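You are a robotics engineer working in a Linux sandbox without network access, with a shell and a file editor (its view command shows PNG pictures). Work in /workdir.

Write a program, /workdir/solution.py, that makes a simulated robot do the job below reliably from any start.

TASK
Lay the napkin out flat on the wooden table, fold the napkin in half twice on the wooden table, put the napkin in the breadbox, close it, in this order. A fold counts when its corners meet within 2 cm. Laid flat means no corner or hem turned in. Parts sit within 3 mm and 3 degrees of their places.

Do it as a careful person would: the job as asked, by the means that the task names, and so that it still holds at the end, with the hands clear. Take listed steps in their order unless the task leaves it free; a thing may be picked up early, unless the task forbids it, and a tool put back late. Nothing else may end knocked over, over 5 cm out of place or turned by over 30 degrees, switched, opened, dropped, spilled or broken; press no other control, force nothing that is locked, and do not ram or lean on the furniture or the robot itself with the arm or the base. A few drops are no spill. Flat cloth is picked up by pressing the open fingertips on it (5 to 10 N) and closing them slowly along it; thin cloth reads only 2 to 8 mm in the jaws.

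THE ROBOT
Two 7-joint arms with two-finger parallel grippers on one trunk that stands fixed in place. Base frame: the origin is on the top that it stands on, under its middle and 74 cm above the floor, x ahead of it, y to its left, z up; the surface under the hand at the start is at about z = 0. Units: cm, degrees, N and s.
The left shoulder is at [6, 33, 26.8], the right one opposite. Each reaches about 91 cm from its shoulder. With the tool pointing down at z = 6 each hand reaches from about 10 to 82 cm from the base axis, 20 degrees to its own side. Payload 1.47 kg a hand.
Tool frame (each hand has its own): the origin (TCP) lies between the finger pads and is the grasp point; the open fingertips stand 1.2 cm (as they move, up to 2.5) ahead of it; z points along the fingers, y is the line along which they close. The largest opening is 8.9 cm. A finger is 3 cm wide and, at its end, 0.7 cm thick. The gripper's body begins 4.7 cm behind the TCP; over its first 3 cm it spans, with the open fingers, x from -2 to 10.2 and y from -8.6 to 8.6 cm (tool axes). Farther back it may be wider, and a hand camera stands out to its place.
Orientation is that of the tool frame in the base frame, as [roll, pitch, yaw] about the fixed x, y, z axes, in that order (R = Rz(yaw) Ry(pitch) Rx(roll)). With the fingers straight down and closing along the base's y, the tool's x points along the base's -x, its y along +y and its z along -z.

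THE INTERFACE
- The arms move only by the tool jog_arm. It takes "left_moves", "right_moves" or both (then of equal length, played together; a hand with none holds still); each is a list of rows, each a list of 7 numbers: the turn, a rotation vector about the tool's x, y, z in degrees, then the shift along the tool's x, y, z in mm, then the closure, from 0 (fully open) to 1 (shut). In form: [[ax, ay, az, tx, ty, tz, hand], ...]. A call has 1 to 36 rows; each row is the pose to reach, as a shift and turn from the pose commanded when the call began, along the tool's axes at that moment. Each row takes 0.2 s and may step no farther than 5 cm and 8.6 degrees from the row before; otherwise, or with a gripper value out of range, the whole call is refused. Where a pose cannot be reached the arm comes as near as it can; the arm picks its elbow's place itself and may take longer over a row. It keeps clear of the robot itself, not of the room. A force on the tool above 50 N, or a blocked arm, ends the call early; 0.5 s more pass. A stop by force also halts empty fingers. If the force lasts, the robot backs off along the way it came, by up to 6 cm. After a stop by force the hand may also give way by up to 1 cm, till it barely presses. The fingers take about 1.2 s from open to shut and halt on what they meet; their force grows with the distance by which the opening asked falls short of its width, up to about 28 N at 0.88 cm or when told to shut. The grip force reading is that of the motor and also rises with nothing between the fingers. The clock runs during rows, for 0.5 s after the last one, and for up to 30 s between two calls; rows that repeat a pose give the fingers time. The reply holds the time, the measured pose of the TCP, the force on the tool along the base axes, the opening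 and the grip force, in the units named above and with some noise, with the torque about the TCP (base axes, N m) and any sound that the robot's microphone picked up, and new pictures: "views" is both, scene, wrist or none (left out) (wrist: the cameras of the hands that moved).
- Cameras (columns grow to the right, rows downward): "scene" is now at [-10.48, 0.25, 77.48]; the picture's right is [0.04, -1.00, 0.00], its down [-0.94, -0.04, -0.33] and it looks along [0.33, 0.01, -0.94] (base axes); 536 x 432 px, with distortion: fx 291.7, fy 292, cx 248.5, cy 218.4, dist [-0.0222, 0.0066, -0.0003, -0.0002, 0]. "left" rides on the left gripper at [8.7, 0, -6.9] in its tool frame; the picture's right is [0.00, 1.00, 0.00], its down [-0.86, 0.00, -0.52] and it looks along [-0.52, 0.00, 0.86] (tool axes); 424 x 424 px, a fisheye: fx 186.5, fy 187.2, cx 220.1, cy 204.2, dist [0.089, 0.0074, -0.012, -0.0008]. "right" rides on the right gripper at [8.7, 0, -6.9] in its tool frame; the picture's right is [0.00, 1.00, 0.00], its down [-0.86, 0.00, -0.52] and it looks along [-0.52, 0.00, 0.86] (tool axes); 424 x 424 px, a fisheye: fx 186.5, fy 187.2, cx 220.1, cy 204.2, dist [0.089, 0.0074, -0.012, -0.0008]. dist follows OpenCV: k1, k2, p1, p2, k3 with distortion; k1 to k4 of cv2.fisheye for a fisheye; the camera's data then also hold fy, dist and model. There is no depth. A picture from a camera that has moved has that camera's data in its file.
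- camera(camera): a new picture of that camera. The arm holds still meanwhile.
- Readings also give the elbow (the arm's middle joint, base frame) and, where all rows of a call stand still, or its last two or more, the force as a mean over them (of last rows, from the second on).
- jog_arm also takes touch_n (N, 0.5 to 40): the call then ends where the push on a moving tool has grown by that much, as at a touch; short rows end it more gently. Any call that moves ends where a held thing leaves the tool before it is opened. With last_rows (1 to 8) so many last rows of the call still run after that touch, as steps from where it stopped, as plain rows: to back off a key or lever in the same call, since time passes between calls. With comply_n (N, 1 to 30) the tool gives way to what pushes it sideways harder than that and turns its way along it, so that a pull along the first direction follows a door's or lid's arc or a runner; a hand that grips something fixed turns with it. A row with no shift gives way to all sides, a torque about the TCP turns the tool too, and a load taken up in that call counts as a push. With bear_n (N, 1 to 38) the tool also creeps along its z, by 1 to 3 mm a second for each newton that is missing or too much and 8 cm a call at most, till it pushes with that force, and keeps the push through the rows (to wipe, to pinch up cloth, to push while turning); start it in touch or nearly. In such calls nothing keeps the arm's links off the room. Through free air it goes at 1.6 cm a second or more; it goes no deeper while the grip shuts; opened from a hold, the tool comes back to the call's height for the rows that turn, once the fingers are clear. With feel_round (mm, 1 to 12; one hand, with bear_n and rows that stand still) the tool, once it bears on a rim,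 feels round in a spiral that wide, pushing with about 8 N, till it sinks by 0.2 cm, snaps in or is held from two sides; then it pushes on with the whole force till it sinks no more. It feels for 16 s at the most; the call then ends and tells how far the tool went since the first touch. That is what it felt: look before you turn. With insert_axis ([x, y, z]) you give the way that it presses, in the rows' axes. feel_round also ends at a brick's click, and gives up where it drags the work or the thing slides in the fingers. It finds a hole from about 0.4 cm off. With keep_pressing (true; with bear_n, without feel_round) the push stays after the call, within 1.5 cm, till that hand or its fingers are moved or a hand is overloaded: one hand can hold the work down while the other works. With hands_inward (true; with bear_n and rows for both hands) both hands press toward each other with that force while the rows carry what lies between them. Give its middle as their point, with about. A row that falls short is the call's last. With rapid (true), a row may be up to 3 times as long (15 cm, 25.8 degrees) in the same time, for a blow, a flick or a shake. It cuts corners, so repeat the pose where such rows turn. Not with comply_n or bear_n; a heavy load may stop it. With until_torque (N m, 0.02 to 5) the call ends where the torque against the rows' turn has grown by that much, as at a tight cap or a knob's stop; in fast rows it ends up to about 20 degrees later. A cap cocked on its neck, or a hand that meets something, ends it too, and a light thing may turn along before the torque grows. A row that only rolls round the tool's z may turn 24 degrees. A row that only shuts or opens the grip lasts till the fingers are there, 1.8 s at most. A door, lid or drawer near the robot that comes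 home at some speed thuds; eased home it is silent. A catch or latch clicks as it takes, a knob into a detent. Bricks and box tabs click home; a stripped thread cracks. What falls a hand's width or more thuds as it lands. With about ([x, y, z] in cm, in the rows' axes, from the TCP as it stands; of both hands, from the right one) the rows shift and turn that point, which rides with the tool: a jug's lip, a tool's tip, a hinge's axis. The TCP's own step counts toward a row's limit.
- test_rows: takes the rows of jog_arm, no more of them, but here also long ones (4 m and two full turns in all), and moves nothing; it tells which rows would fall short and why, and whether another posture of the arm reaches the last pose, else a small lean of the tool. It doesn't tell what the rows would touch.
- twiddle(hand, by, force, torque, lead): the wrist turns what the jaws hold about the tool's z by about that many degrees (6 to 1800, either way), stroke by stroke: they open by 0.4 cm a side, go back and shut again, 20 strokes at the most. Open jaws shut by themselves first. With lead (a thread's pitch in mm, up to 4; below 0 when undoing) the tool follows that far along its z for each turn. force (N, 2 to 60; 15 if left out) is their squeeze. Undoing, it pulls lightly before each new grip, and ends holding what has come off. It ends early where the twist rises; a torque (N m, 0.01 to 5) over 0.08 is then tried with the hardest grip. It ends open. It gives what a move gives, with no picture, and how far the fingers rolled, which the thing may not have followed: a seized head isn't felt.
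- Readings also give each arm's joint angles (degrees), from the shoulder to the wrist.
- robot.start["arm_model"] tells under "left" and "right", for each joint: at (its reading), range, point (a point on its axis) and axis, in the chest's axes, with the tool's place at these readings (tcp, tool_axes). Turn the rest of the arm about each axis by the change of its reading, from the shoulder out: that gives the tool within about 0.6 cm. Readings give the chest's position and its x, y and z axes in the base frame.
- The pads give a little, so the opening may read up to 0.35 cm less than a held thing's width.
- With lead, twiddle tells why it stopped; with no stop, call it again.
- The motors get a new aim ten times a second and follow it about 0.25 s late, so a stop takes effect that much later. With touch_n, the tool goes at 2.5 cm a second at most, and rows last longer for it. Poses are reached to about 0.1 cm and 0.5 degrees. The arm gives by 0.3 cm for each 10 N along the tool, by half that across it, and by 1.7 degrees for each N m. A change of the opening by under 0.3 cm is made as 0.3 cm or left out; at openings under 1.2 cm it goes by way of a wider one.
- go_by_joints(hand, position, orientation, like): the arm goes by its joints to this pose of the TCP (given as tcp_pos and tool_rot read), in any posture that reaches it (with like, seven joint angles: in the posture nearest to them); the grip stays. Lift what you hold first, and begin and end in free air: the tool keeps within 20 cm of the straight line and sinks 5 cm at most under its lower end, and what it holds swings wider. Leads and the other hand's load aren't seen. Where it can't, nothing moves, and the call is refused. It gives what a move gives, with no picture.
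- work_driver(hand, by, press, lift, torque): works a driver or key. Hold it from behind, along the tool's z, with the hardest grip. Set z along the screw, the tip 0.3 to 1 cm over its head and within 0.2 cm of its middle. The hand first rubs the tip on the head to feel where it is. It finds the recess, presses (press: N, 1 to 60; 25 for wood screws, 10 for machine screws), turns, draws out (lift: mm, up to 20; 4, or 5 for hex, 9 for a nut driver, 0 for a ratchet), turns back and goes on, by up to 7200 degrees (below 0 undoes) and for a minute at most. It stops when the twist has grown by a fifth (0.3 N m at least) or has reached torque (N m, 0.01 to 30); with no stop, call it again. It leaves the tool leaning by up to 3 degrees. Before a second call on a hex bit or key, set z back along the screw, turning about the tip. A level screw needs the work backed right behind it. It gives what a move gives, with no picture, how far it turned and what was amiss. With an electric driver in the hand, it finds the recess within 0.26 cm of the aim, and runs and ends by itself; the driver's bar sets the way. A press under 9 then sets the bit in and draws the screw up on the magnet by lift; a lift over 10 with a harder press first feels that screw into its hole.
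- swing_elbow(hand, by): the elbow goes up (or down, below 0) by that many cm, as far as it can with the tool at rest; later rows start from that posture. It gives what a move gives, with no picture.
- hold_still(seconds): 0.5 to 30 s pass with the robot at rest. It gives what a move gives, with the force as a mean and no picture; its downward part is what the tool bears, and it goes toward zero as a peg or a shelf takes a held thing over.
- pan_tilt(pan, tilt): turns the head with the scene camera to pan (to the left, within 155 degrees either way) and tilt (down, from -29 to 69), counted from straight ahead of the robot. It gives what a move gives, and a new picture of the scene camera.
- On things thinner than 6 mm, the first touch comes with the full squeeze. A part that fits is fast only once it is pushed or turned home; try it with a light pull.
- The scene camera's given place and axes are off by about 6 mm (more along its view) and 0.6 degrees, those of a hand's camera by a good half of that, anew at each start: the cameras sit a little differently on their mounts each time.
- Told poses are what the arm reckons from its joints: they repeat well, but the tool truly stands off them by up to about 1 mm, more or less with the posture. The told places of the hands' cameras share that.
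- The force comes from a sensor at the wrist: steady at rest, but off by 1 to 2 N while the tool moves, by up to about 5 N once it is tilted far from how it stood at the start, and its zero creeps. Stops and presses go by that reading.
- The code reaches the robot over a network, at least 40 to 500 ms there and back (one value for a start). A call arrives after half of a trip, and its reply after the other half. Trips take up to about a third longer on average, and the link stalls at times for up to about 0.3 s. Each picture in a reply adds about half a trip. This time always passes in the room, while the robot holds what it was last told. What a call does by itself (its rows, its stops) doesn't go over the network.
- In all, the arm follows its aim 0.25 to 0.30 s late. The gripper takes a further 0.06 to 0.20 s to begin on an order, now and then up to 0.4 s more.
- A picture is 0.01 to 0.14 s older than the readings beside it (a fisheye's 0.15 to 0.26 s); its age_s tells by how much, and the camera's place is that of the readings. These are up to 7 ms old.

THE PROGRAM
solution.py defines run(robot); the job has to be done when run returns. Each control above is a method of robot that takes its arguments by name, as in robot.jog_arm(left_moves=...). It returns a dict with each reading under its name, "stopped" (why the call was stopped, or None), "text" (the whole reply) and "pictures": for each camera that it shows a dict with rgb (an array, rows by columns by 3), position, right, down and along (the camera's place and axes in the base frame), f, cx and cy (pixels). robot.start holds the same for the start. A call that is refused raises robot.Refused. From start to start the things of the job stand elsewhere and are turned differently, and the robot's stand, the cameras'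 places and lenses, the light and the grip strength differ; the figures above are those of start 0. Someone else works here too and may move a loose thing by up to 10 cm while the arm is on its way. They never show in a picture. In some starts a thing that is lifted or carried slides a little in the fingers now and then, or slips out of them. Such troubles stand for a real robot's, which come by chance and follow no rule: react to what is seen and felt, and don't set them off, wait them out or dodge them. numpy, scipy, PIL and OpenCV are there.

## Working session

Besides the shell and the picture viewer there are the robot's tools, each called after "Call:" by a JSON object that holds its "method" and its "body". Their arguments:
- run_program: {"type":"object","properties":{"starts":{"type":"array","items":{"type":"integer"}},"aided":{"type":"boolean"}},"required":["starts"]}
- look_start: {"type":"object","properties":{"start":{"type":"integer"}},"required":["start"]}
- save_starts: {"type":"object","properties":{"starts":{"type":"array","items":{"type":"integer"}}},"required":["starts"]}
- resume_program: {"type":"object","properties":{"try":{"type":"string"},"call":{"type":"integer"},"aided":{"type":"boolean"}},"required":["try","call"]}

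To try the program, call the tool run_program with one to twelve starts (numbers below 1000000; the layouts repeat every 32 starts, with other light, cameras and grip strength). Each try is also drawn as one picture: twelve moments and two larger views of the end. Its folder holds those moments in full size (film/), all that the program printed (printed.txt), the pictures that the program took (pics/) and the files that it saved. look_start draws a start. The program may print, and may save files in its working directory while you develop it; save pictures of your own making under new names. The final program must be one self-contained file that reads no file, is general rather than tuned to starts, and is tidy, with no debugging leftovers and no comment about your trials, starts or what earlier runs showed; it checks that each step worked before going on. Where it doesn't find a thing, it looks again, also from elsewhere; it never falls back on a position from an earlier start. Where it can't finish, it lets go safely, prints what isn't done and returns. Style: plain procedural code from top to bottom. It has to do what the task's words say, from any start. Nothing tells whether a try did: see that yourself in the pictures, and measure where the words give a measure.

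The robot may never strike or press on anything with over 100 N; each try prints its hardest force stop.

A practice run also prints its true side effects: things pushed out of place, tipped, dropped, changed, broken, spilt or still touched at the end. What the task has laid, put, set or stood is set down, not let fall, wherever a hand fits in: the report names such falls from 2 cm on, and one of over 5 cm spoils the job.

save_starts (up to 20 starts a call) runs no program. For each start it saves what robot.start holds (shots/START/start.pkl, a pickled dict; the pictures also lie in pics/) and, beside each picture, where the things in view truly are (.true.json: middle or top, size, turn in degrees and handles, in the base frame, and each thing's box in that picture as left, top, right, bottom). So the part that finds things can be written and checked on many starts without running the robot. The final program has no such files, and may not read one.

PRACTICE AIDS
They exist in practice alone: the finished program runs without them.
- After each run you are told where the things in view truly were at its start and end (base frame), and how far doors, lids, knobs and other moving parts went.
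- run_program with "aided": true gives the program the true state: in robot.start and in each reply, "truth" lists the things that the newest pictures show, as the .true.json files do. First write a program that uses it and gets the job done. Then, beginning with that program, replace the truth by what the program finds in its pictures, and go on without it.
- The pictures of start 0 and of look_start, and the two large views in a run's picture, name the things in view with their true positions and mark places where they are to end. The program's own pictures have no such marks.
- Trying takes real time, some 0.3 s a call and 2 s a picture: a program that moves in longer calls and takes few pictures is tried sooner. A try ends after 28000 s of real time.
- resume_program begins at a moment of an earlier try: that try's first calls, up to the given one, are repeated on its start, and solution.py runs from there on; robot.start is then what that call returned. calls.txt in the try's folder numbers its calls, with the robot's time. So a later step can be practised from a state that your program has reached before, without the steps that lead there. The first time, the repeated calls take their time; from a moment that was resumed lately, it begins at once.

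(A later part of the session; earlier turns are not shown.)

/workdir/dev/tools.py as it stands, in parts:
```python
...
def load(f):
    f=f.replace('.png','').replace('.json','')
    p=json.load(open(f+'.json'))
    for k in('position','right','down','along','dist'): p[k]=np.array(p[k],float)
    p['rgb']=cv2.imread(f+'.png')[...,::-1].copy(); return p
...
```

```bash
cd /workdir/dev; cat vis.py; cat vbox.py
```

```text
RES = 0.2
X0, X1, Y0, Y1 = -24.0, 72.0, -50.0, 100.0
GX, GY = np.meshgrid(np.arange(X1, X0, -RES), np.arange(Y1, Y0, -RES), indexing="ij")


def project(pic, pts):
    d = np.asarray(pts, float) - pic["position"]
    x, y, z = d @ pic["right"], d @ pic["down"], d @ pic["along"]
    k = pic["dist"]
    if pic["model"] == "fisheye":
        r = np.hypot(x, y) + 1e-9
        th = np.arctan2(r, z)
        s = th * (1 + k[0] * th**2 + k[1] * th**4 + k[2] * th**6 + k[3] * th**8) / r
        a, b, ok = x * s, y * s, th < 1.06
    else:
        zz = np.maximum(z, 1e-3)
        x, y = x / zz, y / zz
        r2 = np.minimum(x * x + y * y, 4.0)
        s = 1 + k[0] * r2 + k[1] * r2**2 + k[4] * r2**3
        a = x * s + 2 * k[2] * x * y + k[3] * (r2 + 2 * x * x)
        b = y * s + k[2] * (r2 + 2 * y * y) + 2 * k[3] * x * y
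        ok = z > 1
    u, v = pic["f"] * a + pic["cx"], pic["fy"] * b + pic["cy"]
    h, w = pic["rgb"].shape[:2]
    return u, v, ok & (u > 1) & (u < w - 2) & (v > 1) & (v < h - 2)


def to_xy(cols_rows):
    p = np.asarray(cols_rows, float)
    return np.stack([X1 - p[..., 1] * RES, Y1 - p[..., 0] * RES], -1)


def to_px(xy):
    p = np.asarray(xy, float)
    return np.stack([(Y1 - p[..., 1]) / RES, (X1 - p[..., 0]) / RES], -1)


def sample(img, xy):
    p = to_px(xy).astype(np.float32)
    q = p.reshape(-1, 1, 2) if p.ndim != 3 else p
    return cv2.remap(img.astype(np.float32), q[..., 0], q[..., 1], cv2.INTER_LINEAR).reshape(p.shape[:-1])


def disc(cm):
    n = 2 * int(round(cm / RES)) + 1
    return cv2.getStructuringElement(cv2.MORPH_ELLIPSE, (n, n))


def own_hand(pic):
    """Pixels of a hand camera that show its own fingers or housing."""
    g = cv2.GaussianBlur(pic["rgb"].max(2).astype(np.float32), (0, 0), 0.8)
    hide = np.zeros(g.shape, np.uint8)
    if pic["model"] == "fisheye":
        hide[215:] = g[215:] < 0.36 * np.percentile(g[40:300, 100:330], 70)
        hide = cv2.dilate(cv2.morphologyEx(hide, cv2.MORPH_OPEN, np.ones((5, 5), np.uint8)), np.ones((5, 5), np.uint8))
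        hide[322:] = 1
    return hide


def top_view(pic, z=0.15):
    u, v, ok = project(pic, np.stack([GX, GY, np.full_like(GX, z)], -1))
    u, v = u.astype(np.float32), v.astype(np.float32)
    ok &= cv2.remap(own_hand(pic), u, v, cv2.INTER_NEAREST) == 0
    src = pic["rgb"].astype(np.float32)
    rgb = cv2.GaussianBlur(cv2.remap(cv2.GaussianBlur(src, (0, 0), 0.5), u, v, cv2.INTER_LINEAR), (0, 0), 0.7)
    log = np.log(rgb + 2)
    red, yellow = log[..., 0] - log[..., 1], log[..., 1] - log[..., 2]
    on = ok & (GX > -10) & (GX < 52) & (GY > -45) & (GY < 80)
    bright = on & (log[..., 1] > np.percentile(log[..., 1][on], 30))
    wood = bright & (yellow > np.percentile(yellow[bright], 80) - 0.1)
    wood &= red < np.percentile(red[wood], 30) + 0.06
    return {"rgb": rgb, "ok": ok, "red": red - np.median(red[wood]), "yellow": yellow - np.median(yellow[wood]), "light": log[..., 1] - np.median(log[..., 1][wood]), "eye": np.array(pic["position"])}


def cloth_mask(view):
    checks = (view["ok"] & (view["red"] > 0.36) & (view["yellow"] < -0.1 + 0.15 * view["red"])).astype(np.uint8)
    checks = cv2.morphologyEx(checks, cv2.MORPH_OPEN, np.ones((2, 2), np.uint8))
    if checks.sum() < 30:
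        return np.zeros_like(checks)
    near = cv2.dilate(checks, disc(3.0)) > 0
    inner = (cv2.dilate(checks, disc(1.0)) > 0) & (cv2.erode(near.astype(np.uint8), disc(3.0)) > 0) | (checks > 0)
    cloth = np.median(view["yellow"][inner])
    wood = (view["ok"] & ~near & (view["yellow"] > cloth + 0.06) & (view["red"] < 0.09)).astype(np.float32)
    level = (cloth + (cv2.GaussianBlur(view["yellow"] * wood, (0, 0), 12)) / (cv2.GaussianBlur(wood, (0, 0), 12) + 1e-3)) / 2
    mask = (view["ok"] & near & ((view["yellow"] < level) | (checks > 0))).astype(np.uint8)
    mask = cv2.morphologyEx(cv2.morphologyEx(mask, cv2.MORPH_CLOSE, disc(0.4)), cv2.MORPH_OPEN, np.ones((3, 3), np.uint8))
    n, labels = cv2.connectedComponents(mask)
    best = np.argmax(np.bincount(labels[checks > 0], minlength=n)[1:]) + 1
    rim = max(cv2.findContours((labels == best).astype(np.uint8), cv2.RETR_EXTERNAL, cv2.CHAIN_APPROX_NONE)[0], key=len)
    return cv2.drawContours(np.zeros_like(mask), [rim], 0, 1, -1)


def outline(mask):
    """The mask's rim as points 0.2 cm apart, counterclockwise seen from above."""
    rims = cv2.findContours(mask, cv2.RETR_EXTERNAL, cv2.CHAIN_APPROX_NONE)[0]
    if not rims:
        return np.zeros((0, 2))
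    p = to_xy(max(rims, key=len)[:, 0])
    if np.sum(p[:, 0] * np.roll(p[:, 1], -1) - p[:, 1] * np.roll(p[:, 0], -1)) < 0:
        p = p[::-1]
    p = (p + np.roll(p, 1, 0) + np.roll(p, -1, 0)) / 3
    p = np.vstack([p, p[:1]])
    s = np.r_[0, np.cumsum(np.linalg.norm(np.diff(p, axis=0), axis=1))]
    t = np.arange(0, s[-1], 0.2)
    return np.stack([np.interp(t, s, p[:, 0]), np.interp(t, s, p[:, 1])], -1)


CHECK = 2.8


def weave(view, mask, centres, spread=1.5):
    """Direction (modulo 90 degrees) and strength of the check pattern round each centre."""
    off = np.stack(np.meshgrid(*[np.arange(-3.2, 3.3, 0.4)] * 2), -1).reshape(-1, 2)
    pts = centres[:, None] + off
    w = sample(cv2.erode(mask, disc(0.2)), pts) * np.exp(-(off**2).sum(1) / (2 * spread**2))
    val = np.minimum(sample(view["red"], pts), 0.7)
    total = w.sum(1, keepdims=True) + 1e-6
    val = (val - (val * w).sum(1, keepdims=True) / total) * w / total
    turns = np.arange(0, 180, 3.0)
    amp = np.abs(val @ np.exp(2j * np.pi / CHECK * off @ unit(turns)))
    both = np.sqrt(amp[:, :30] * amp[:, 30:]) + (amp[:, :30] + amp[:, 30:]) / 2
    return turns[both.argmax(1)], both.max(1)


def survey(view, mask):
    """The rim with, for each point, its heading, its bend, and whether it runs along the weave as a hem does."""
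    o = outline(mask)
    ahead, behind = np.roll(o, -6, 0) - o, o - np.roll(o, 6, 0)
    heading = np.degrees(np.arctan2(*(ahead + behind).T[::-1]))
    ahead, behind = np.roll(o, -12, 0) - np.roll(o, -2, 0), np.roll(o, 2, 0) - np.roll(o, 12, 0)
    bend = wrap(np.degrees(np.arctan2(*ahead.T[::-1]) - np.arctan2(*behind.T[::-1])))
    grain, strength = weave(view, mask, o + 1.3 * unit(heading + 90).T)
    seen = sample(cv2.erode(view["ok"].astype(np.uint8), disc(0.6)), o) > 0.5
    skew = wrap(heading - grain, 90)
    return {"rim": o, "heading": heading, "bend": bend, "skew": skew, "strength": strength, "seen": seen, "hem": seen & (np.abs(skew) < 17) & (strength > 0.06)}


def hem_from(sv, i, way):
    """Index of the farthest rim point up to which a hem runs from the corner i."""
    n = len(sv["rim"])
    end, misses = i, 0
    for k in range(6, min(190, n // 2)):
        j = (i + way * k) % n
        if sv["hem"][j]:
            end, misses = j, max(0, misses - 1)
        else:
            misses += 1
        if misses > 11 or (k > 12 and abs(sv["bend"][j]) > 50):
            break
    return end


def tips(sv, least=50):
    """Convex points of the rim, each with the two hems that leave it."""
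    b, o = sv["bend"], sv["rim"]
    found = []
    for i in np.flatnonzero((b > least) & sv["seen"]):
        if b[i] < np.roll(b, 10 - i)[:21].max():
            continue
        ends = [hem_from(sv, i, way) for way in (1, -1)]
        found.append({"i": i, "at": o[i], "bend": b[i], "ends": ends, "runs": [float(np.linalg.norm(o[j] - o[i])) for j in ends],
                      "out": angle(o[i] - (o[(i + 12) % len(o)] + o[i - 12]) / 2)})
    return found


SIDE, RIM, PLATE, KNOB = 24.0, 5.0, 1.2, 3.0


def brown_mask(view):
    cloth = cv2.dilate(cloth_mask(view), disc(0.4)) > 0
    brown = view["ok"] & ~cloth & (view["red"] > 0.035) & (view["red"] - 0.2 * view["light"] > 0.13) & (view["light"] < -0.1)
    return brown.astype(np.float32), view["ok"] & ~cloth


def find_square(view, top, near):
    """Best place of a brown square block of this height, as (score, [x, y, yaw]); the view is one of the table's plane."""
    tone = 4 * np.clip(view["red"], 0, 0.3) - 0.5 * np.clip(view["light"], -1.6, 0.3)
    tone[view["yellow"] + view["red"] < -0.2] = 0
    tone[~brown_mask(view)[1]] = np.nan
    eye = view["eye"]
    along = np.linspace(-11, 11, 12)

    def score(centres, yaw):
        total = 0
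        for k in range(4):
            n, t = unit(yaw + 90 * k), unit(yaw + 90 * k + 90)
            p = centres[:, None] + n * SIDE / 2 + along[:, None] * t
            z = np.where((eye[:2] - centres) @ n > SIDE / 2, 0, top)[:, None, None]
            p = eye[:2] + (p - eye[:2]) * eye[2] / (eye[2] - z)
            total = total + np.nan_to_num(np.clip(sample(tone, p - 0.7 * n) - sample(tone, p + 0.7 * n), -0.3, 0.6), nan=0.1).mean(1) / 4
        return total

    best = (0.0, np.r_[near[:2], 0.0])
    for reach, step, turns in ((12, 1.0, np.arange(-45, 45, 5.0)), (1, 0.2, np.arange(-4, 4.1, 1))):
        grid = best[1][:2] + np.stack(np.meshgrid(*[np.arange(-reach, reach + 0.01, step)] * 2), -1).reshape(-1, 2)
        for yaw in best[1][2] + turns:
            s = score(grid, yaw)
            if s.max() > best[0]:
                best = (float(s.max()), np.r_[grid[s.argmax()], wrap(yaw, 90)])
    return best


def find_knob(view, near=None, reach=14):
    """The grey spot with brown wood all round it, as (score, place)."""
    def ring(img, inner, outer):
        kernel = disc(outer).astype(np.float32)
        if inner:
            m = int(round((outer - inner) / RES))
            kernel[m:-m, m:-m] -= disc(inner)
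        return cv2.filter2D(img.astype(np.float32), -1, kernel / kernel.sum())
    brown, seen = brown_mask(view)
    grey = np.where(view["ok"], np.clip(-(view["red"] + 0.5 * view["yellow"]) * 5 + 0.2, 0, 1), 0)
    around = ring(brown, 2.6, 6.0) / (ring(view["ok"], 2.6, 6.0) + 0.05)
    score = ring(grey, 0, 1.6) * np.clip((around - 0.45) / 0.3, 0, 1)
    if near is not None:
        score = score * (np.hypot(GX - near[0], GY - near[1]) < reach)
    i = np.unravel_index(score.argmax(), score.shape)
    w = grey * (np.hypot(GX - GX[i], GY - GY[i]) < 2.4) + 1e-12
    return float(score[i]), np.array([(GX * w).sum(), (GY * w).sum()]) / w.sum()


def far_edge(view, y0, y1):
    cols = (GY[0] > y0) & (GY[0] < y1)
    level = np.where(view["ok"] & (cloth_mask(view) == 0), view["yellow"] + view["red"], np.nan)[:, cols]
    drop = np.nan_to_num(np.clip(np.roll(level, -4, 0) - np.roll(level, 4, 0), -0.4, 0.4)).mean(1) * (GX[:, 0] > 40)
    w = np.maximum(drop - 0.6 * drop.max(), 0) * (np.abs(GX[:, 0] - GX[drop.argmax(), 0]) < 2)
    return float(w @ GX[:, 0] / (w.sum() + 1e-9)) if drop.max() > 0.08 else None


def fit_square(pic, centre, yaw, z):
    """Fits a square's top to its edges in the picture: x, y, yaw, height and the slopes along x and y, or None."""
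    logs = np.log(cv2.GaussianBlur(pic["rgb"].astype(np.float32), (0, 0), 0.7) + 2)
    tone = 3 * (logs[..., 0] - logs[..., 1]) - logs[..., 1]
    tone[cv2.dilate(own_hand(pic), np.ones((3, 3), np.uint8)) > 0] = np.nan
    eye = np.array(pic["position"])
    fit = np.array([*centre, yaw, z, 0.0, 0.0])
    for reach in (2.4, 1.2, 0.8, 0.8):
        d = np.linspace(-reach, reach, 49)
        rows, gaps, sides = [], [], []
        for k in range(4):
            n, t = unit(fit[2] + 90 * k), unit(fit[2] + 90 * k + 90)
            for s in np.linspace(-10.5, 10.5, 22):
                p = n * (SIDE / 2 + d[:, None, None]) + t * (s + np.linspace(-0.4, 0.4, 5)[:, None])
                u, v, ok = project(pic, np.dstack([p + fit[:2], fit[3] + p @ np.radians(fit[4:])]))
                line = np.where(ok, cv2.remap(tone, u.astype(np.float32), v.astype(np.float32), cv2.INTER_LINEAR), np.nan).mean(1)
                lo, hi = np.flatnonzero(np.r_[True, np.isnan(line[:24])])[-1], 24 + np.flatnonzero(np.r_[np.isnan(line[24:]), True])[0]
                if lo > 19 or hi < 30:
                    continue
                rise = line[lo:hi] - line[hi - 3:hi].mean()
                inside = np.flatnonzero(rise > 0.45)
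                if len(inside) < 3 or inside[-1] > len(rise) - 5:
                    continue
                j = inside[-1] + np.argmax(rise[inside[-1]:] < 0.3)
                edge = np.interp(0.3, rise[[j, j - 1]], d[lo:hi][[j, j - 1]])
                p = n * SIDE / 2 + t * s
                lever = n @ (p + fit[:2] - eye[:2]) / (eye[2] - fit[3])
                weight = 1 / (1 + max(lever, 0.5) ** 2)
                rows.append(weight * np.array([*n, -np.radians(s), lever, *(lever * np.radians(p))]))
                gaps.append(weight * edge)
                sides.append(k)
        if np.sum(np.bincount(sides, minlength=4) >= 5) < 3:
            return None
        rows, gaps, w = np.array(rows), np.array(gaps), np.ones(len(gaps))
        prior = np.diag([0, 0, 0, 0.05, 0.015, 0.015]) * (reach / 0.8) ** 2
        for _ in range(6):
            step = np.linalg.lstsq(np.vstack([rows * w[:, None], prior]), np.r_[gaps * w, prior @ (np.r_[fit[:3], z, 0, 0] - fit)], rcond=None)[0]
            miss = np.abs(gaps - rows @ step)
            w = 1 / np.sqrt(1 + (miss / (2 * np.median(miss) + 0.005)) ** 2)
        fit = fit + step
    return fit if np.median(miss) < 0.05 else None


def mount_error(pic):
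    """How far a hand camera truly sits from its told place (right, down, along), from the outlines of its own open fingertips."""
    edges = [((x, 4.44, 1.2), (0, -0.7, 0.7)) for x in np.linspace(-1.1, 1.0, 8)]
    edges += [((1.5, y, 1.2), (0.7, 0, 0.7)) for y in np.linspace(4.65, 4.95, 8)]
    edges += [((1.5, 5.14, z), (0.4, 0.9, 0)) for z in np.linspace(0.2, 0.9, 8)]
    at, out = (np.vstack([a, a * [1, -1, 1]]) for a in np.array(edges).transpose(1, 0, 2))
    tool = np.array([[0, 1, 0], [-0.856, 0, -0.517], [-0.517, 0, 0.856]])
    lens = {**pic, "position": np.zeros(3), "right": np.eye(3)[0], "down": np.eye(3)[1], "along": np.eye(3)[2]}
    grey = np.minimum(pic["rgb"].max(2), np.percentile(pic["rgb"].max(2)[230:270, 180:260], 30)).astype(np.float32)
    best = np.zeros(3)
    for reach, gap, blur in ((1.4, 0.2, 1.5), (0.3, 0.1, 1.0), (0.08, 0.1, 1.0)):
        img = cv2.GaussianBlur(grey, (0, 0), blur)
        grid = best + np.stack(np.meshgrid(*[np.linspace(-reach, reach, 15)] * 3), -1).reshape(-1, 3)
        score = 0
        for side in (1, -1):
            u, v, _ = project(lens, (at + side * gap * out - [8.7, 0, -6.9]) @ tool.T - grid[:, None])
            score = score + side * cv2.remap(img, u.astype(np.float32), v.astype(np.float32), cv2.INTER_LINEAR).mean(1)
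        best = grid[score.argmax()]
    return best - MOUNT_BIAS, score.max() / grey.max()


MOUNT_BIAS = np.array([0.02, -0.19, 0.42])


def corrected(pic, error):
    return {**pic, "position": np.array(pic["position"]) + error @ np.array([pic["right"], pic["down"], pic["along"]])}
```

```bash
cd /workdir/dev; cat r1.py r2.py r3.py r4.py; cat raw.py; cat stg.py
```

```text
def restore(robot, mount, box, lid, edge):
    begin(robot)
    S.update(mount={h: np.array(m) for h, m in zip(HANDS, mount)}, box=np.array(box), lid=np.array(lid), edge=edge, rounds=ROUNDS, used=[])


M0 = ([-0.21, .39, -.01], [-.01, .36, -.05])
M8 = ([-.18, .58, -.62], [.05, .29, -.76])
M9 = ([-.03, .55, -.38], [.08, .32, -.65])


def ridge(points, cams, opening=6.2, force=7):
    reach_down({h: (points[h], cams[h]) for h in HANDS}, opening)
    widths = [opening] * 4 + list(np.linspace(opening, 0, 9)[1:]) + [0]
    play({h: [S[h] + [0, 0, 0, 0.3 * (i % 2), 0, 0] for i, w in enumerate(widths)] for h in HANDS}, grips={h: [closure(w) for w in widths] for h in HANDS}, bear_n=force)
    show("ridge", *HANDS)
    picture("left", "p"); nap()


def hang_and_lay(end, way, line, lean=25, stages=((-25, 18), (-22, 16.2), (-17, 15), (-11, 10.5), (-5, 6), (0, 3.7))):
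    mid, line0, gap = span()
    cams = {h: S[h][3] for h in HANDS}
    turned = {h: cams[h] + line - line0 for h in HANDS}
    gap += 0.15
    carry(together(abreast(mid, 19, line0, gap, cams), abreast(end + stages[0][0] * unit(way), 20.5, line, gap, turned)), 2.5)
    show("hang", *HANDS)
    picture("left", "h"); nap()
    tipped = lambda q, s: {h: q[h] + np.r_[0, 0, 0, 0, unit(way) * lean * np.clip(1 + s / 17, 0, 1)] for h in HANDS}
    carry(together(*[tipped(abreast(end + s * unit(way), z, line, gap, turned), s) for s, z in stages]), 2)
    show("down", *HANDS)
    picture("right", "d"); picture("left", "d"); nap()
    let_go(HANDS, 2.0)
    move({h: [off(S[h], 2.5 * unit(way), 1.2), off(S[h], 4 * unit(way), 8) * [1, 1, 1, 1, 0.5, 0.5]] for h in HANDS}, 2)


def mid_fold_1(r):
    c, yaw = r["corners"], r["yaw"]
    near, far = (c[135] + c[-135]) / 2, (c[45] + c[-45]) / 2
    k = np.array(S["truth"]["napkin"]["own_corners"])[:, :2]
    k = k[np.argsort(k[:, 0])]
    log("   true mids", k[:2].mean(0), k[2:].mean(0), "seen", near, far)
    near, far = k[:2].mean(0), k[2:].mean(0)
    yaw = angle(far - near)
    ridge({"right": near + 1.6 * unit(yaw), "left": far - 1.6 * unit(yaw)}, {"right": yaw, "left": yaw}, 4.8)
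    hang_and_lay(np.array([span()[0][0], zone()[0] + 13]), -90, 0, 30)
    return rectangle(outline(cloth_mask(look("half", [39, zone()[0] + 20], 22))))


def mid_fold_2(r, opening=6.2, force=7):
    c, yaw = r["corners"], r["yaw"]
    right, left = (c[-45] + c[-135]) / 2, (c[45] + c[135]) / 2
    ridge({"right": right + 1.8 * unit(yaw + 90), "left": left - 1.8 * unit(yaw + 90)}, {"right": yaw - 90, "left": yaw + 90}, opening, force)
    if width("left") > 0.85:
        raise Trouble("jam")
    hang_and_lay(np.array([50, zone()[0] + 17]), 0, 90, 18, ((-23, 18), (-20.5, 16.2), (-16, 15), (-10.5, 10.5), (-5, 6), (0, 3.9)))
    return rectangle(outline(cloth_mask(look("quarter", [40, zone()[0] + 17], 18))))


def flip(tag, targets, outs, insets, cams, looks=(0.42, 0.78)):
    """Carries the held corners over the crease onto their partners, which the hands' cameras find again on the way."""
    start, gap = {h: S[h] for h in HANDS}, span()[2]

    def stage(t, lift=0.0):
        p = {h: start[h][:2] + t * (targets[h] + insets[h] - start[h][:2]) for h in HANDS}
        run = np.linalg.norm(targets["left"] + insets["left"] - start["left"][:2])
        z = 3.3 + lift + min((t * run + start["left"][2] - 3.3), (1 - t) * run * 1.1)
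        return abreast((p["left"] + p["right"]) / 2, z, angle(p["left"] - p["right"]), gap, {h: start[h][3] + t * wrap(cams[h] - start[h][3]) for h in HANDS})

    for t in looks:
        carry(together(stage(t), stage(t)), 2.5)
        show("look", *HANDS)
        targets = find_again(tag, targets, outs)
    carry(together(stage(0.92, 0.6), stage(1), stage(1)), 2)
    show("down", *HANDS)
    picture("right", tag + "d"); picture("left", tag + "d"); nap()


def fold_diag(r, bite=4.4, skew=28):
    c, yaw = r["corners"], r["yaw"]
    spots = {"left": np.array([bite, bite]) / 2**0.5, "right": np.array([bite * 0.8, -bite * 0.55])}
    world = lambda v: v[0] * unit(yaw) + v[1] * unit(yaw + 90)
    pinch({"left": (c[45] - world(spots["left"]), yaw + 45, yaw + 135), "right": (c[-45] - world(spots["right"]), yaw - skew, yaw - skew - 90)}, bite + 1.2)
    picture("right", "Bp"); picture("left", "Bp"); nap()
    pull = max(0.0, 27.5 - c[135][0]) * unit(yaw)
    (mid, line, gap), cams = span(), {h: S[h][3] for h in HANDS}
    carry(together(abreast(mid + 0.15 * pull, 4.5, line, gap, cams), abreast(mid + pull, 5.5, line, gap, cams)), 2.5)
    insets = {h: world(spots[h] * [1, -1]) * 0.93 for h in HANDS}
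    flip("B", {"right": c[-135] + pull, "left": c[135] + pull}, {"right": -135 + yaw, "left": 135 + yaw}, insets, {"right": yaw + skew - 90, "left": yaw + 45})
    smooth({"left": yaw + 135, "right": yaw + 180 + skew})
    return rectangle(outline(cloth_mask(look("quarter", [37, c[135][1] - 8], 18))))


def stow_near(r, bite=4.8, skew=28):
    c, yaw = r["corners"], r["yaw"]
    spots = {"left": np.array([-bite, bite]) / 2**0.5, "right": np.array([-bite * 0.8, -bite * 0.5])}
    world = lambda v: v[0] * unit(yaw) + v[1] * unit(yaw + 90)
    pinch({"left": (c[135] - world(spots["left"]), yaw + 135, yaw + 45), "right": (c[-135] - world(spots["right"]), yaw + 180 + skew, yaw + skew - 90)}, bite + 1.2)
    picture("right", "Cp"); picture("left", "Cp"); nap()
    (mid, line, gap), box, turn = span(), S["box"][:2], S["box"][2]
    cams = {h: S[h][3] for h in HANDS}
    turned = {h: cams[h] + turn - yaw for h in HANDS}
    carry(together(abreast(mid + [1, 0], 8, line, gap, cams), abreast(mid + [7, 0], 18, line, gap, cams), abreast(mid + [9, -3], 24, line, gap, cams),
                   abreast(box + 8.5 * unit(turn), 24, line + turn - yaw, gap, turned)), 2.2)
    picture("right", "Ch"); picture("left", "Ch"); nap()
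    carry(together(*[abreast(box + s * unit(turn), z, line + turn - yaw, gap, turned) for s, z in ((8.5, 19), (7, 15.8), (-2, 7), (-5.6, 4.4))]), 2.0)
    show("down", *HANDS)
    picture("right", "Cd"); picture("left", "Cd"); nap()
    smooth({"left": turn + 135, "right": turn + 180 + skew})
    move({h: shifted(h, dz=8) for h in HANDS}, 2.5)
    go("right", P([36, box[1] - 28], 24, -45), 0)
    go("left", P(box - [4, 0], 19, 0), 0)
    pic = picture("left", "stowed"); nap()
    return rectangle(outline(cloth_mask(top_view(pic, 1.0))))


def take_end(r, bite=4.4, skew=28):
    c, yaw = r["corners"], r["yaw"]
    world = lambda v: v[0] * unit(yaw) + v[1] * unit(yaw + 90)
    spots = {"left": np.array([bite, bite]) / 2**0.5, "right": np.array([bite * 0.8, -bite * 0.5])}
    pinch({"left": (c[45] - world(spots["left"]), yaw + 45, yaw + 135), "right": (c[-45] - world(spots["right"]), yaw - skew, yaw - skew - 90)}, bite + 1.2)
    picture("left", "Bp"); nap()
    return spots


def z_fold(r):
    yaw, spots = r["yaw"], take_end(r)
    mid, line, gap = span()
    cams = {h: S[h][3] for h in HANDS}
    turned = {h: cams[h] - yaw for h in HANDS}
    x, y = S["edge"] - 0.5, zone()[0] + 19
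    stage = lambda dx, z: abreast(np.array([x + dx, y]), z, line - yaw, gap, turned)
    carry(together(abreast(mid - [2, 0], 10, line, gap, cams), abreast(mid - [6, 0], 26, line, gap, cams), stage(-2, 35), stage(0, 35), stage(0, 35), stage(0, 35)), 2.5)
    show("hang", *HANDS); picture("left", "Bh"); nap()
    carry(together(stage(0, 33.3), stage(-2.5, 31.3), stage(-6, 30), stage(-13, 23.5), stage(-20.5, 16.6), stage(-20.5, 16.2)), 2)
    outs = {"right": -45, "left": 45}
    targets = find_again("B", {"right": np.array([x - 4, y - 8.3]), "left": np.array([x - 4, y + 8.3])}, outs)

    def end(back, z):
        p = {h: targets[h] - spots[h] for h in HANDS}
        way = angle(p["left"] - p["right"]) - line + yaw
        return abreast((p["left"] + p["right"]) / 2 - unit(way) * back, z, line - yaw + way, gap, {h: turned[h] + way for h in HANDS})

    carry(together(end(11.5, 15.2), end(5, 9), end(5, 9)), 2)
    targets = find_again("B", targets, outs)
    carry(together(end(1, 5.2), end(0, 3.6), end(0, 3.6)), 2)
    show("down", *HANDS); picture("right", "Bd"); picture("left", "Bd"); nap()
    smooth({h: S[h][3] + side * 90 for h, side in (("left", -1), ("right", 1))})
    return rectangle(outline(cloth_mask(look("quarter", [x - 14, y], 18))))
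exec(open('/workdir/dev/tools.py').read())
import sys
# raw.py out cols crop(x0,y0,x1,y1) scale files...
out,cols,crop,scale=sys.argv[1],int(sys.argv[2]),[int(a) for a in sys.argv[3].split(',')],float(sys.argv[4])
ims=[]
for f in sys.argv[5:]:
    d=pickle.load(open(f,'rb')); im=d['pic']['rgb'][crop[1]:crop[3],crop[0]:crop[2]]
    im=cv2.resize(im,None,fx=scale,fy=scale,interpolation=cv2.INTER_CUBIC)
    t=(d['truth'] or {}).get('napkin')
    if t:
        u,v,ok=project(d['pic'],t['own_corners'])
        for a,b in zip(u,v): cv2.circle(im,(int((a-crop[0])*scale),int((b-crop[1])*scale)),4,(0,0,255),1)
    cv2.putText(im,f.split('/')[-2].split('_')[-1]+' '+f.split('/')[-1][:-4],(3,14),0,0.5,(0,255,255),1); ims.append(im)
save(out,grid(ims,cols))
exec(open('/workdir/dev/tools.py').read())
import sys,re
# stg.py out pattern half scale cols runs...
out,pat,half,scale,cols=sys.argv[1],sys.argv[2],float(sys.argv[3]),float(sys.argv[4]),int(sys.argv[5])
ims=[]
for r in sys.argv[6:]:
    fs={}
    for f in sorted(glob.glob(f'{r}/k*.pkl')):
        tag=f.split('_')[-1][:-4]
        if re.fullmatch(pat,tag): fs[tag if tag[0]=='u' else f]=f
    for f in fs.values():
        d=pickle.load(open(f,'rb'))
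        v=top_view(d['pic'],0.4); m=cloth_mask(v)
        t=(d['truth'] or {}).get('napkin')
        pts=[(k[:2],str(i),(0,0,255)) for i,k in enumerate(t['own_corners'])] if t else []
        o=outline(m)
        if len(o)<60: ims.append(np.zeros((9,9,3),np.uint8)); continue
        c=(o.max(0)+o.min(0))/2
        im=draw(v,m*0,pts,centre=c,half=half,scale=scale,label=r.split('start')[-1]+' '+f.split('/')[-1][1:-4])
        sv=survey(v,m); a=to_px(c+half).astype(int).clip(0)
        for p,hm in list(zip(o,sv['hem']))[::2]:
            cv2.circle(im,tuple(((to_px(p)-a+0.5)*scale-0.5).round().astype(int).tolist()),0,(0,255,0) if hm else (0,0,0),-1)
        ims.append(im)
    if len(sys.argv)>7 and pat.startswith('u'):
        while len(ims)%cols: ims.append(np.zeros((9,9,3),np.uint8))
save(out,grid(ims,cols))
```

```bash
cd /workdir/runs; ls; cat dev/tools.py 2>/dev/null; cat ../dev/tools.py; cat 026_start0/log.txt | cut -c1-220; python - <<'E'
import pickle,glob
for r in ('025_start0','026_start0'):
  for f in sorted(glob.glob(r+'/k*.pkl')):
    d=pickle.load(open(f,'rb')); t=d['truth'].get('breadbox')
    print(f, t and (t.get('centre'),t.get('yaw')), d['hands']['right'].round(0), d['hands']['left'].round(0))
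E
```

```text
002_start1
004_start1
005_start0
005_start17
005_start5
005_start8
006_start0
006_start1
006_start17
006_start18
006_start2
006_start3
006_start5
006_start8
007_start8
008_start18
009_start8
010_start8
011_start8
012_start8
013_start0
013_start1
013_start13
013_start16
013_start22
013_start25
013_start28
013_start29
013_start4
013_start5
013_start7
013_start9
014_start0
014_start2
014_start8
014_start9
015_start0
016_start0
017_start0
018_start0
019_start0
020_start0
021_start0
022_start0
023_start0
024_start0
025_start0
026_start0
import json,pickle,glob,os
exec(open('/workdir/dev/base.py').read()); exec(open('/workdir/dev/vis.py').read()); exec(open('/workdir/dev/vbox.py').read())
def load(f):
    f=f.replace('.png','').replace('.json','')
    p=json.load(open(f+'.json'))
    for k in('position','right','down','along','dist'): p[k]=np.array(p[k],float)
    p['rgb']=cv2.imread(f+'.png')[...,::-1].copy(); return p
def save(f,im): cv2.imwrite(f,np.ascontiguousarray(im[...,::-1]) if im.ndim==3 else im)
def grid(ims,cols):
    H=max(a.shape[0] for a in ims);W=max(a.shape[1] for a in ims)
    ims=[np.pad(a,((0,H-a.shape[0]+2),(0,W-a.shape[1]+2),(0,0))) for a in ims]
    while len(ims)%cols: ims.append(np.zeros_like(ims[0]))
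    return np.vstack([np.hstack(ims[i:i+cols]) for i in range(0,len(ims),cols)])
def draw(view,mask,pts=(),pad=6,scale=2,centre=None,half=None,label=''):
    im=np.clip(view['rgb'],0,255).astype(np.uint8); im[~view['ok']]//=3
    o=outline(mask)
    if centre is None:
        if len(o)==0: return np.zeros((50,50,3),np.uint8)
        centre=(o.max(0)+o.min(0))/2; half=half or (o.max(0)-o.min(0)).max()/2+pad
    a=to_px(np.array(centre)+half).astype(int).clip(0); b=to_px(np.array(centre)-half).astype(int)
    im=cv2.resize(im[a[1]:b[1],a[0]:b[0]],None,fx=scale,fy=scale,interpolation=cv2.INTER_CUBIC)
    f=lambda p:tuple(((to_px(p)-a+0.5)*scale-0.5).round().astype(int).tolist())
    for p in o[::2]: cv2.circle(im,f(p),0,(0,255,0),-1)
    for p,txt,col in pts:
        cv2.circle(im,f(p),4,col,1); cv2.putText(im,txt,tuple(np.add(f(p),(5,-3)).tolist()),0,0.45,col,1)
    cv2.putText(im,label,(3,14),0,0.5,(0,255,255),1)
    return im
[u01] call=3 t=146.7 real=-0
     napkin [[17.8, 5.5, 0.1], [51.3, 6.8, 1.0], [52.0, 39.7, 0.1], [18.2, 39.0, 0.3]] 0.99 1.0 apart [32.9 33.5 33.5 33.8 46.2 48.4]
   rect {45: [51.9, 39.7], 135: [18.0, 39.6], -135: [17.6, 5.4], -45: [51.7, 5.6]} yaw 0 sides [33.9 34.2 34.1 34.1] short [0.7 0.4 0.3 0.9] area 1154 dent 0.5
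[u02] call=11 t=161.6 real=32
     napkin [[18.4, 5.0, 0.1], [52.8, 5.2, 0.8], [52.5, 39.2, 0.1], [18.6, 38.6, 0.4]] 0.97 0.8 apart [33.6 33.9 34.  34.4 47.8 48.3]
   rect {45: [52.5, 39.2], 135: [18.4, 39.2], -135: [18.1, 5.0], -45: [52.6, 5.0]} yaw 0 sides [34.1 34.2 34.5 34.2] short [0.8 0.3 0.3 0.2] area 1167 dent 0.6
   true mids [18.5 21.8] [52.65 22.2 ] seen [18.23116784 22.07660229] [52.55469277 22.1       ]
[ridge] call=16 t=174.7 real=55
     left [51.3 22.2  2.6  1.2 -0.6  0.1] force=[-1.2, 1.0, 6.4] grip_width=0.2 joint angles=[11.2, 19.3, 2.2, 130.1, -1.5, 30.1, 15.8]
     right [20.2 22.1  2.6  0.7 -0.3 -0.7] force=[0.5, -1.5, 7.4] grip_width=0.25 joint angles=[51.3, 37.7, 27.1, 104.4, -24.3, 42.8, 90.7]
     napkin [[18.5, 7.1, 0.1], [52.8, 7.2, 0.8], [54.0, 35.9, 0.1], [19.7, 37.1, 0.4]] 0.87 1.5 apart [28.7 30.  34.3 34.3 44.6 45.7]
   SHORT right 0.7170256690354625 [ 20.1  36.1  20.5   0.5  -2.2 -10.8] [ 20.1  36.   19.8   0.6  -2.1 -10. ] ["left joints allow a turn about the tool's z of: [170.0, -170.0]", "right joints allow a turn about the tool'
[hang] call=18 t=178.6 real=75
     left [51.4 36.1 20.1  0.7  0.5 -0.3] force=[-0.2, 0.4, -0.6] grip_width=0.2 joint angles=[1.8, -0.6, -5.4, 122.2, -0.5, 59.0, -2.7]
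     right [ 20.1  36.   19.8   0.6  -2.1 -10. ] force=[0.0, -0.2, -0.4] grip_width=0.25 joint angles=[62.1, 45.0, 27.9, 63.9, -21.9, 65.4, 87.8]
     napkin [[18.7, 35.4, 1.5], [52.7, 34.7, 1.9], [53.8, 35.4, 3.2], [19.8, 36.7, 2.3]] 0.09 19.0 apart [ 1.8  1.9 33.  34.  34.  35.1]
[down] call=20 t=183.3 real=113
     left [ 51.4  11.    3.8   1.    0.2 -29.7] force=[-0.2, 0.1, -0.4] grip_width=0.2 joint angles=[32.7, 34.7, 3.2, 102.1, -28.4, 64.9, 53.7]
     right [ 20.1  11.2   3.8   0.3   0.2 -30.2] force=[0.0, -0.4, 0.4] grip_width=0.25 joint angles=[31.9, 20.0, 31.0, 150.9, -19.3, -15.3, 78.5]
     napkin [[18.5, 28.0, 0.4], [51.9, 27.6, 0.1], [53.5, 26.4, 0.1], [19.5, 27.4, 0.5]] 0.49 2.8 apart [ 1.2  2.  32.4 33.4 34.  35. ]
[half] call=28 t=194.7 real=151
     napkin [[18.5, 27.9, 0.4], [51.9, 27.6, 0.1], [53.4, 26.4, 0.2], [19.5, 27.3, 0.5]] 0.5 1.3 apart [ 1.2  1.9 32.4 33.4 33.9 34.9]
   rect {45: [53.5, 27.4], 135: [18.3, 28.1], -135: [18.1, 10.9], -45: [53.1, 10.5]} yaw -1 sides [35.2 17.2 35.  16.8] short [ 1.2  0.1 -0.1  0.6] area 597 dent 0.8
[pinch] call=33 t=209.2 real=196
     left [ 50.9  24.4   2.8 134.5  -4.7   4.4] force=[1.2, 1.6, 7.2] grip_width=0.81 joint angles=[6.6, 16.3, 3.5, 136.3, 6.6, 22.3, 138.4]
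     right [  50.3   12.9    2.8 -118.5   -3.1   -5.8] force=[1.3, -0.1, 6.3] grip_width=0.25 joint angles=[41.8, 42.5, 4.5, 92.1, -1.9, 39.1, 164.9]
     napkin [[19.3, 27.7, 0.4], [50.6, 25.3, 0.2], [51.7, 24.1, 0.6], [20.3, 27.1, 0.5]] 0.47 2.6 apart [ 1.2  1.7 30.4 31.4 31.5 32.6]
   SHORT right 0.6877601784093167 [  53.7   11.3   35.  -117.7  -12.5  -15.2] [  53.5   11.4   34.3 -117.8  -12.4  -14.8] ["left joints allow a turn about the tool's z of: [320.0, -30.0]", "right joints allow a turn abou
[hang] call=35 t=214.3 real=243
     left [ 54.   22.9  34.4 134.9  -5.2   5.5] force=[-0.3, 0.5, -0.5] grip_width=0.67 joint angles=[4.6, -2.9, 5.1, 102.8, 5.0, 74.0, 143.4]
     right [  53.5   11.4   34.3 -117.8  -12.4  -14.8] force=[0.0, -0.1, -0.5] grip_width=0.25 joint angles=[39.7, 19.6, 3.2, 79.0, 1.5, 62.4, 159.9]
     napkin [[51.5, 18.3, 0.1], [54.6, 11.1, 23.5], [54.8, 22.4, 32.3], [51.3, 21.5, 0.4]] 0.1 34.9 apart [ 3.2 14.3 24.7 25.5 32.1 32.6]
   target left [49.9 25.4] None
   target right [49.9  8.8] None
     napkin [[51.0, 17.7, 0.1], [35.5, 9.4, 6.1], [34.4, 22.4, 14.0], [50.4, 21.1, 0.1]] 0.3 16.2 apart [ 3.5 15.3 18.6 19.9 21.2 22.2]
   target left [49.9 25.4] None
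   target right [49.9  8.8] None
     napkin [[51.0, 17.7, 0.1], [36.5, 9.4, 2.6], [42.6, 21.9, 6.9], [50.4, 21.1, 0.1]] 0.27 8.9 apart [ 3.5 10.4 11.6 14.6 16.9 18.3]
[down] call=43 t=225.1 real=332
     left [ 46.7  22.5   3.6 135.7  -5.5   5.5] force=[-0.2, 0.1, -0.6] grip_width=0.67 joint angles=[5.2, 9.6, 8.5, 145.0, 8.1, 19.0, 141.7]
     right [  46.3   10.9    3.6 -117.3   -3.6   -7. ] force=[-0.4, -0.2, -0.2] grip_width=0.25 joint angles=[48.4, 34.0, -1.6, 105.7, 5.6, 32.8, 160.0]
     napkin [[51.1, 17.7, 0.1], [39.6, 9.9, 2.7], [47.5, 22.1, 1.5], [50.4, 21.1, 0.1]] 0.26 4.2 apart [ 3.4  3.5  5.9 14.1 14.6 15.8]
     napkin [[51.3, 17.8, 0.1], [39.4, 9.6, 2.7], [49.0, 23.2, 0.7], [50.5, 21.0, 0.1]] 0.27 4.0 apart [ 2.7  3.3  5.9 14.7 16.1 16.8]
     napkin [[51.8, 17.5, 0.1], [40.8, 8.4, 2.3], [49.3, 22.7, 1.0], [50.8, 20.6, 0.1]] 0.26 2.8 apart [ 2.7  3.3  5.8 14.4 15.9 16.7]
[quarter] call=58 t=245.5 real=421
     napkin [[51.8, 17.5, 0.1], [40.8, 8.4, 2.3], [49.3, 22.7, 1.0], [50.8, 20.6, 0.1]] 0.26 2.8 apart [ 2.7  3.3  5.8 14.4 15.9 16.7]
   rect {45: [57.3, 21.6], 135: [36.0, 21.6], -135: [38.2, 3.3], -45: [58.5, 6.3]} yaw 6 sides [21.3 18.4 20.5 15.4] short [1.7 0.5 0.1 1.1] area 349 dent 2.6
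025_start0/k003_u01.pkl ([38.3, -14.0, 2.5], 90.0) [ 32. -18.  20. -45.  -0.  -0.] [37. 18. 27.  0. -0. -0.]
025_start0/k009_p.pkl ([38.3, -14.0, 2.5], 90.0) [20. 23.  3.  0.  0. -1.] [50. 23.  3.  0. -1.  0.]
025_start0/k011_h.pkl ([38.3, -14.0, 2.5], 90.0) [ 20.  37.  20.  -0.  -3. -12.] [50. 37. 20. -0.  0. -0.]
025_start0/k013_d.pkl ([38.3, -14.0, 2.5], 90.0) [ 20.  12.   4.   0.   0. -25.] [ 50.  12.   4.   1.  -0. -25.]
025_start0/k014_d.pkl ([38.3, -14.0, 2.5], 90.0) [ 20.  12.   4.   0.   0. -25.] [ 50.  12.   4.   1.  -0. -25.]
025_start0/k020_half.pkl ([40.7, -18.5, 2.5], 97.0) [ 32. -18.  20. -45.  -0.  -0.] [39. 18. 22.  0. -0.  0.]
025_start0/k026_p.pkl ([40.7, -18.5, 2.5], 97.0) [ 35.  13.   3. -90.  -0.  -6.] [35. 26.  3. 90. -0.  6.]
025_start0/k028_h.pkl ([40.7, -18.5, 2.5], 97.0) [ 27.   9.  20. -90.   0.  -8.] [27. 22. 20. 90.  1.  8.]
025_start0/k030_d.pkl ([40.7, -18.5, 2.5], 97.0) [ 50.   9.   4. -90.  18.  -8.] [50. 21.  4. 91. 17.  8.]
025_start0/k031_d.pkl ([40.7, -18.5, 2.5], 97.0) [ 50.   9.   4. -90.  18.  -8.] [50. 21.  4. 91. 17.  8.]
025_start0/k036_quarter.pkl ([40.7, -18.5, 2.5], 97.0) [ 32. -18.  20. -45.  -0.  -0.] [40. 15. 18. -0. -0. -0.]
026_start0/k003_u01.pkl ([38.3, -14.0, 2.5], 90.0) [ 32. -18.  20. -45.  -0.  -0.] [37. 18. 27.  0. -0. -0.]
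026_start0/k011_u02.pkl ([38.3, -14.0, 2.5], 90.0) [ 32. -18.  20. -45.  -0.  -0.] [37. 18. 27.  0.  0.  0.]
026_start0/k017_p.pkl ([38.3, -14.0, 2.5], 90.0) [20. 22.  3.  1. -0. -1.] [51. 22.  3.  1. -1.  0.]
026_start0/k019_h.pkl ([38.3, -14.0, 2.5], 90.0) [ 20.  36.  20.   1.  -2. -10.] [51. 36. 20.  1.  1. -0.]
026_start0/k021_d.pkl ([38.3, -14.0, 2.5], 90.0) [ 20.  11.   4.   0.   0. -30.] [ 51.  11.   4.   1.   0. -30.]
026_start0/k022_d.pkl ([38.3, -14.0, 2.5], 90.0) [ 20.  11.   4.   0.   0. -30.] [ 51.  11.   4.   1.   0. -30.]
026_start0/k028_half.pkl ([40.5, -17.7, 2.5], 94.0) [ 32. -18.  20. -45.   0.   0.] [39. 18. 22. -0. -0.  0.]
026_start0/k034_Bp.pkl ([40.5, -17.7, 2.5], 94.0) [  50.   13.    3. -118.   -3.   -6.] [ 51.  24.   3. 135.  -5.   4.]
026_start0/k036_Bh.pkl ([40.5, -17.7, 2.5], 94.0) [  54.   11.   34. -118.  -12.  -15.] [ 54.  23.  34. 135.  -5.   6.]
026_start0/k038_Bm.pkl ([40.5, -17.7, 2.5], 94.0) [  33.   11.   16. -118.   -4.   -7.] [ 34.  23.  16. 135.  -6.   5.]
026_start0/k039_Bm.pkl ([40.5, -17.7, 2.5], 94.0) [  33.   11.   16. -118.   -4.   -7.] [ 34.  23.  16. 135.  -6.   5.]
026_start0/k041_Bm.pkl ([40.5, -17.7, 2.5], 94.0) [  41.   11.    9. -118.   -4.   -7.] [ 42.  22.   9. 135.  -6.   6.]
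026_start0/k042_Bm.pkl ([40.5, -17.7, 2.5], 94.0) [  41.   11.    9. -118.   -4.   -7.] [ 42.  22.   9. 135.  -6.   6.]
026_start0/k044_Bd.pkl ([40.5, -17.7, 2.5], 94.0) [  46.   11.    4. -117.   -4.   -7.] [ 47.  22.   4. 136.  -6.   6.]
026_start0/k045_Bd.pkl ([40.5, -17.7, 2.5], 94.0) [  46.   11.    4. -117.   -4.   -7.] [ 47.  22.   4. 136.  -6.   6.]
026_start0/k048_r.pkl ([40.5, -17.7, 2.5], 94.0) [  46.   11.    7. -117.   -4.   -7.] [ 47.  22.   7. 136.  -6.   5.]
026_start0/k049_r.pkl ([40.5, -17.7, 2.5], 94.0) [  46.   11.    7. -117.   -4.   -7.] [ 47.  22.   7. 136.  -6.   5.]
026_start0/k053_s.pkl ([40.5, -17.7, 2.5], 94.0) [  47.   11.    8. -117.   -7.   -5.] [ 47.  23.   8. 135.  -9.   3.]
026_start0/k054_s.pkl ([40.5, -17.7, 2.5], 94.0) [  47.   11.    8. -117.   -7.   -5.] [ 47.  23.   8. 135.  -9.   3.]
026_start0/k058_quarter.pkl ([40.5, -17.7, 2.5], 94.0) [ 32. -18.  20. -45.   0.  -0.] [40. 17. 18.  0. -0. -0.]
```

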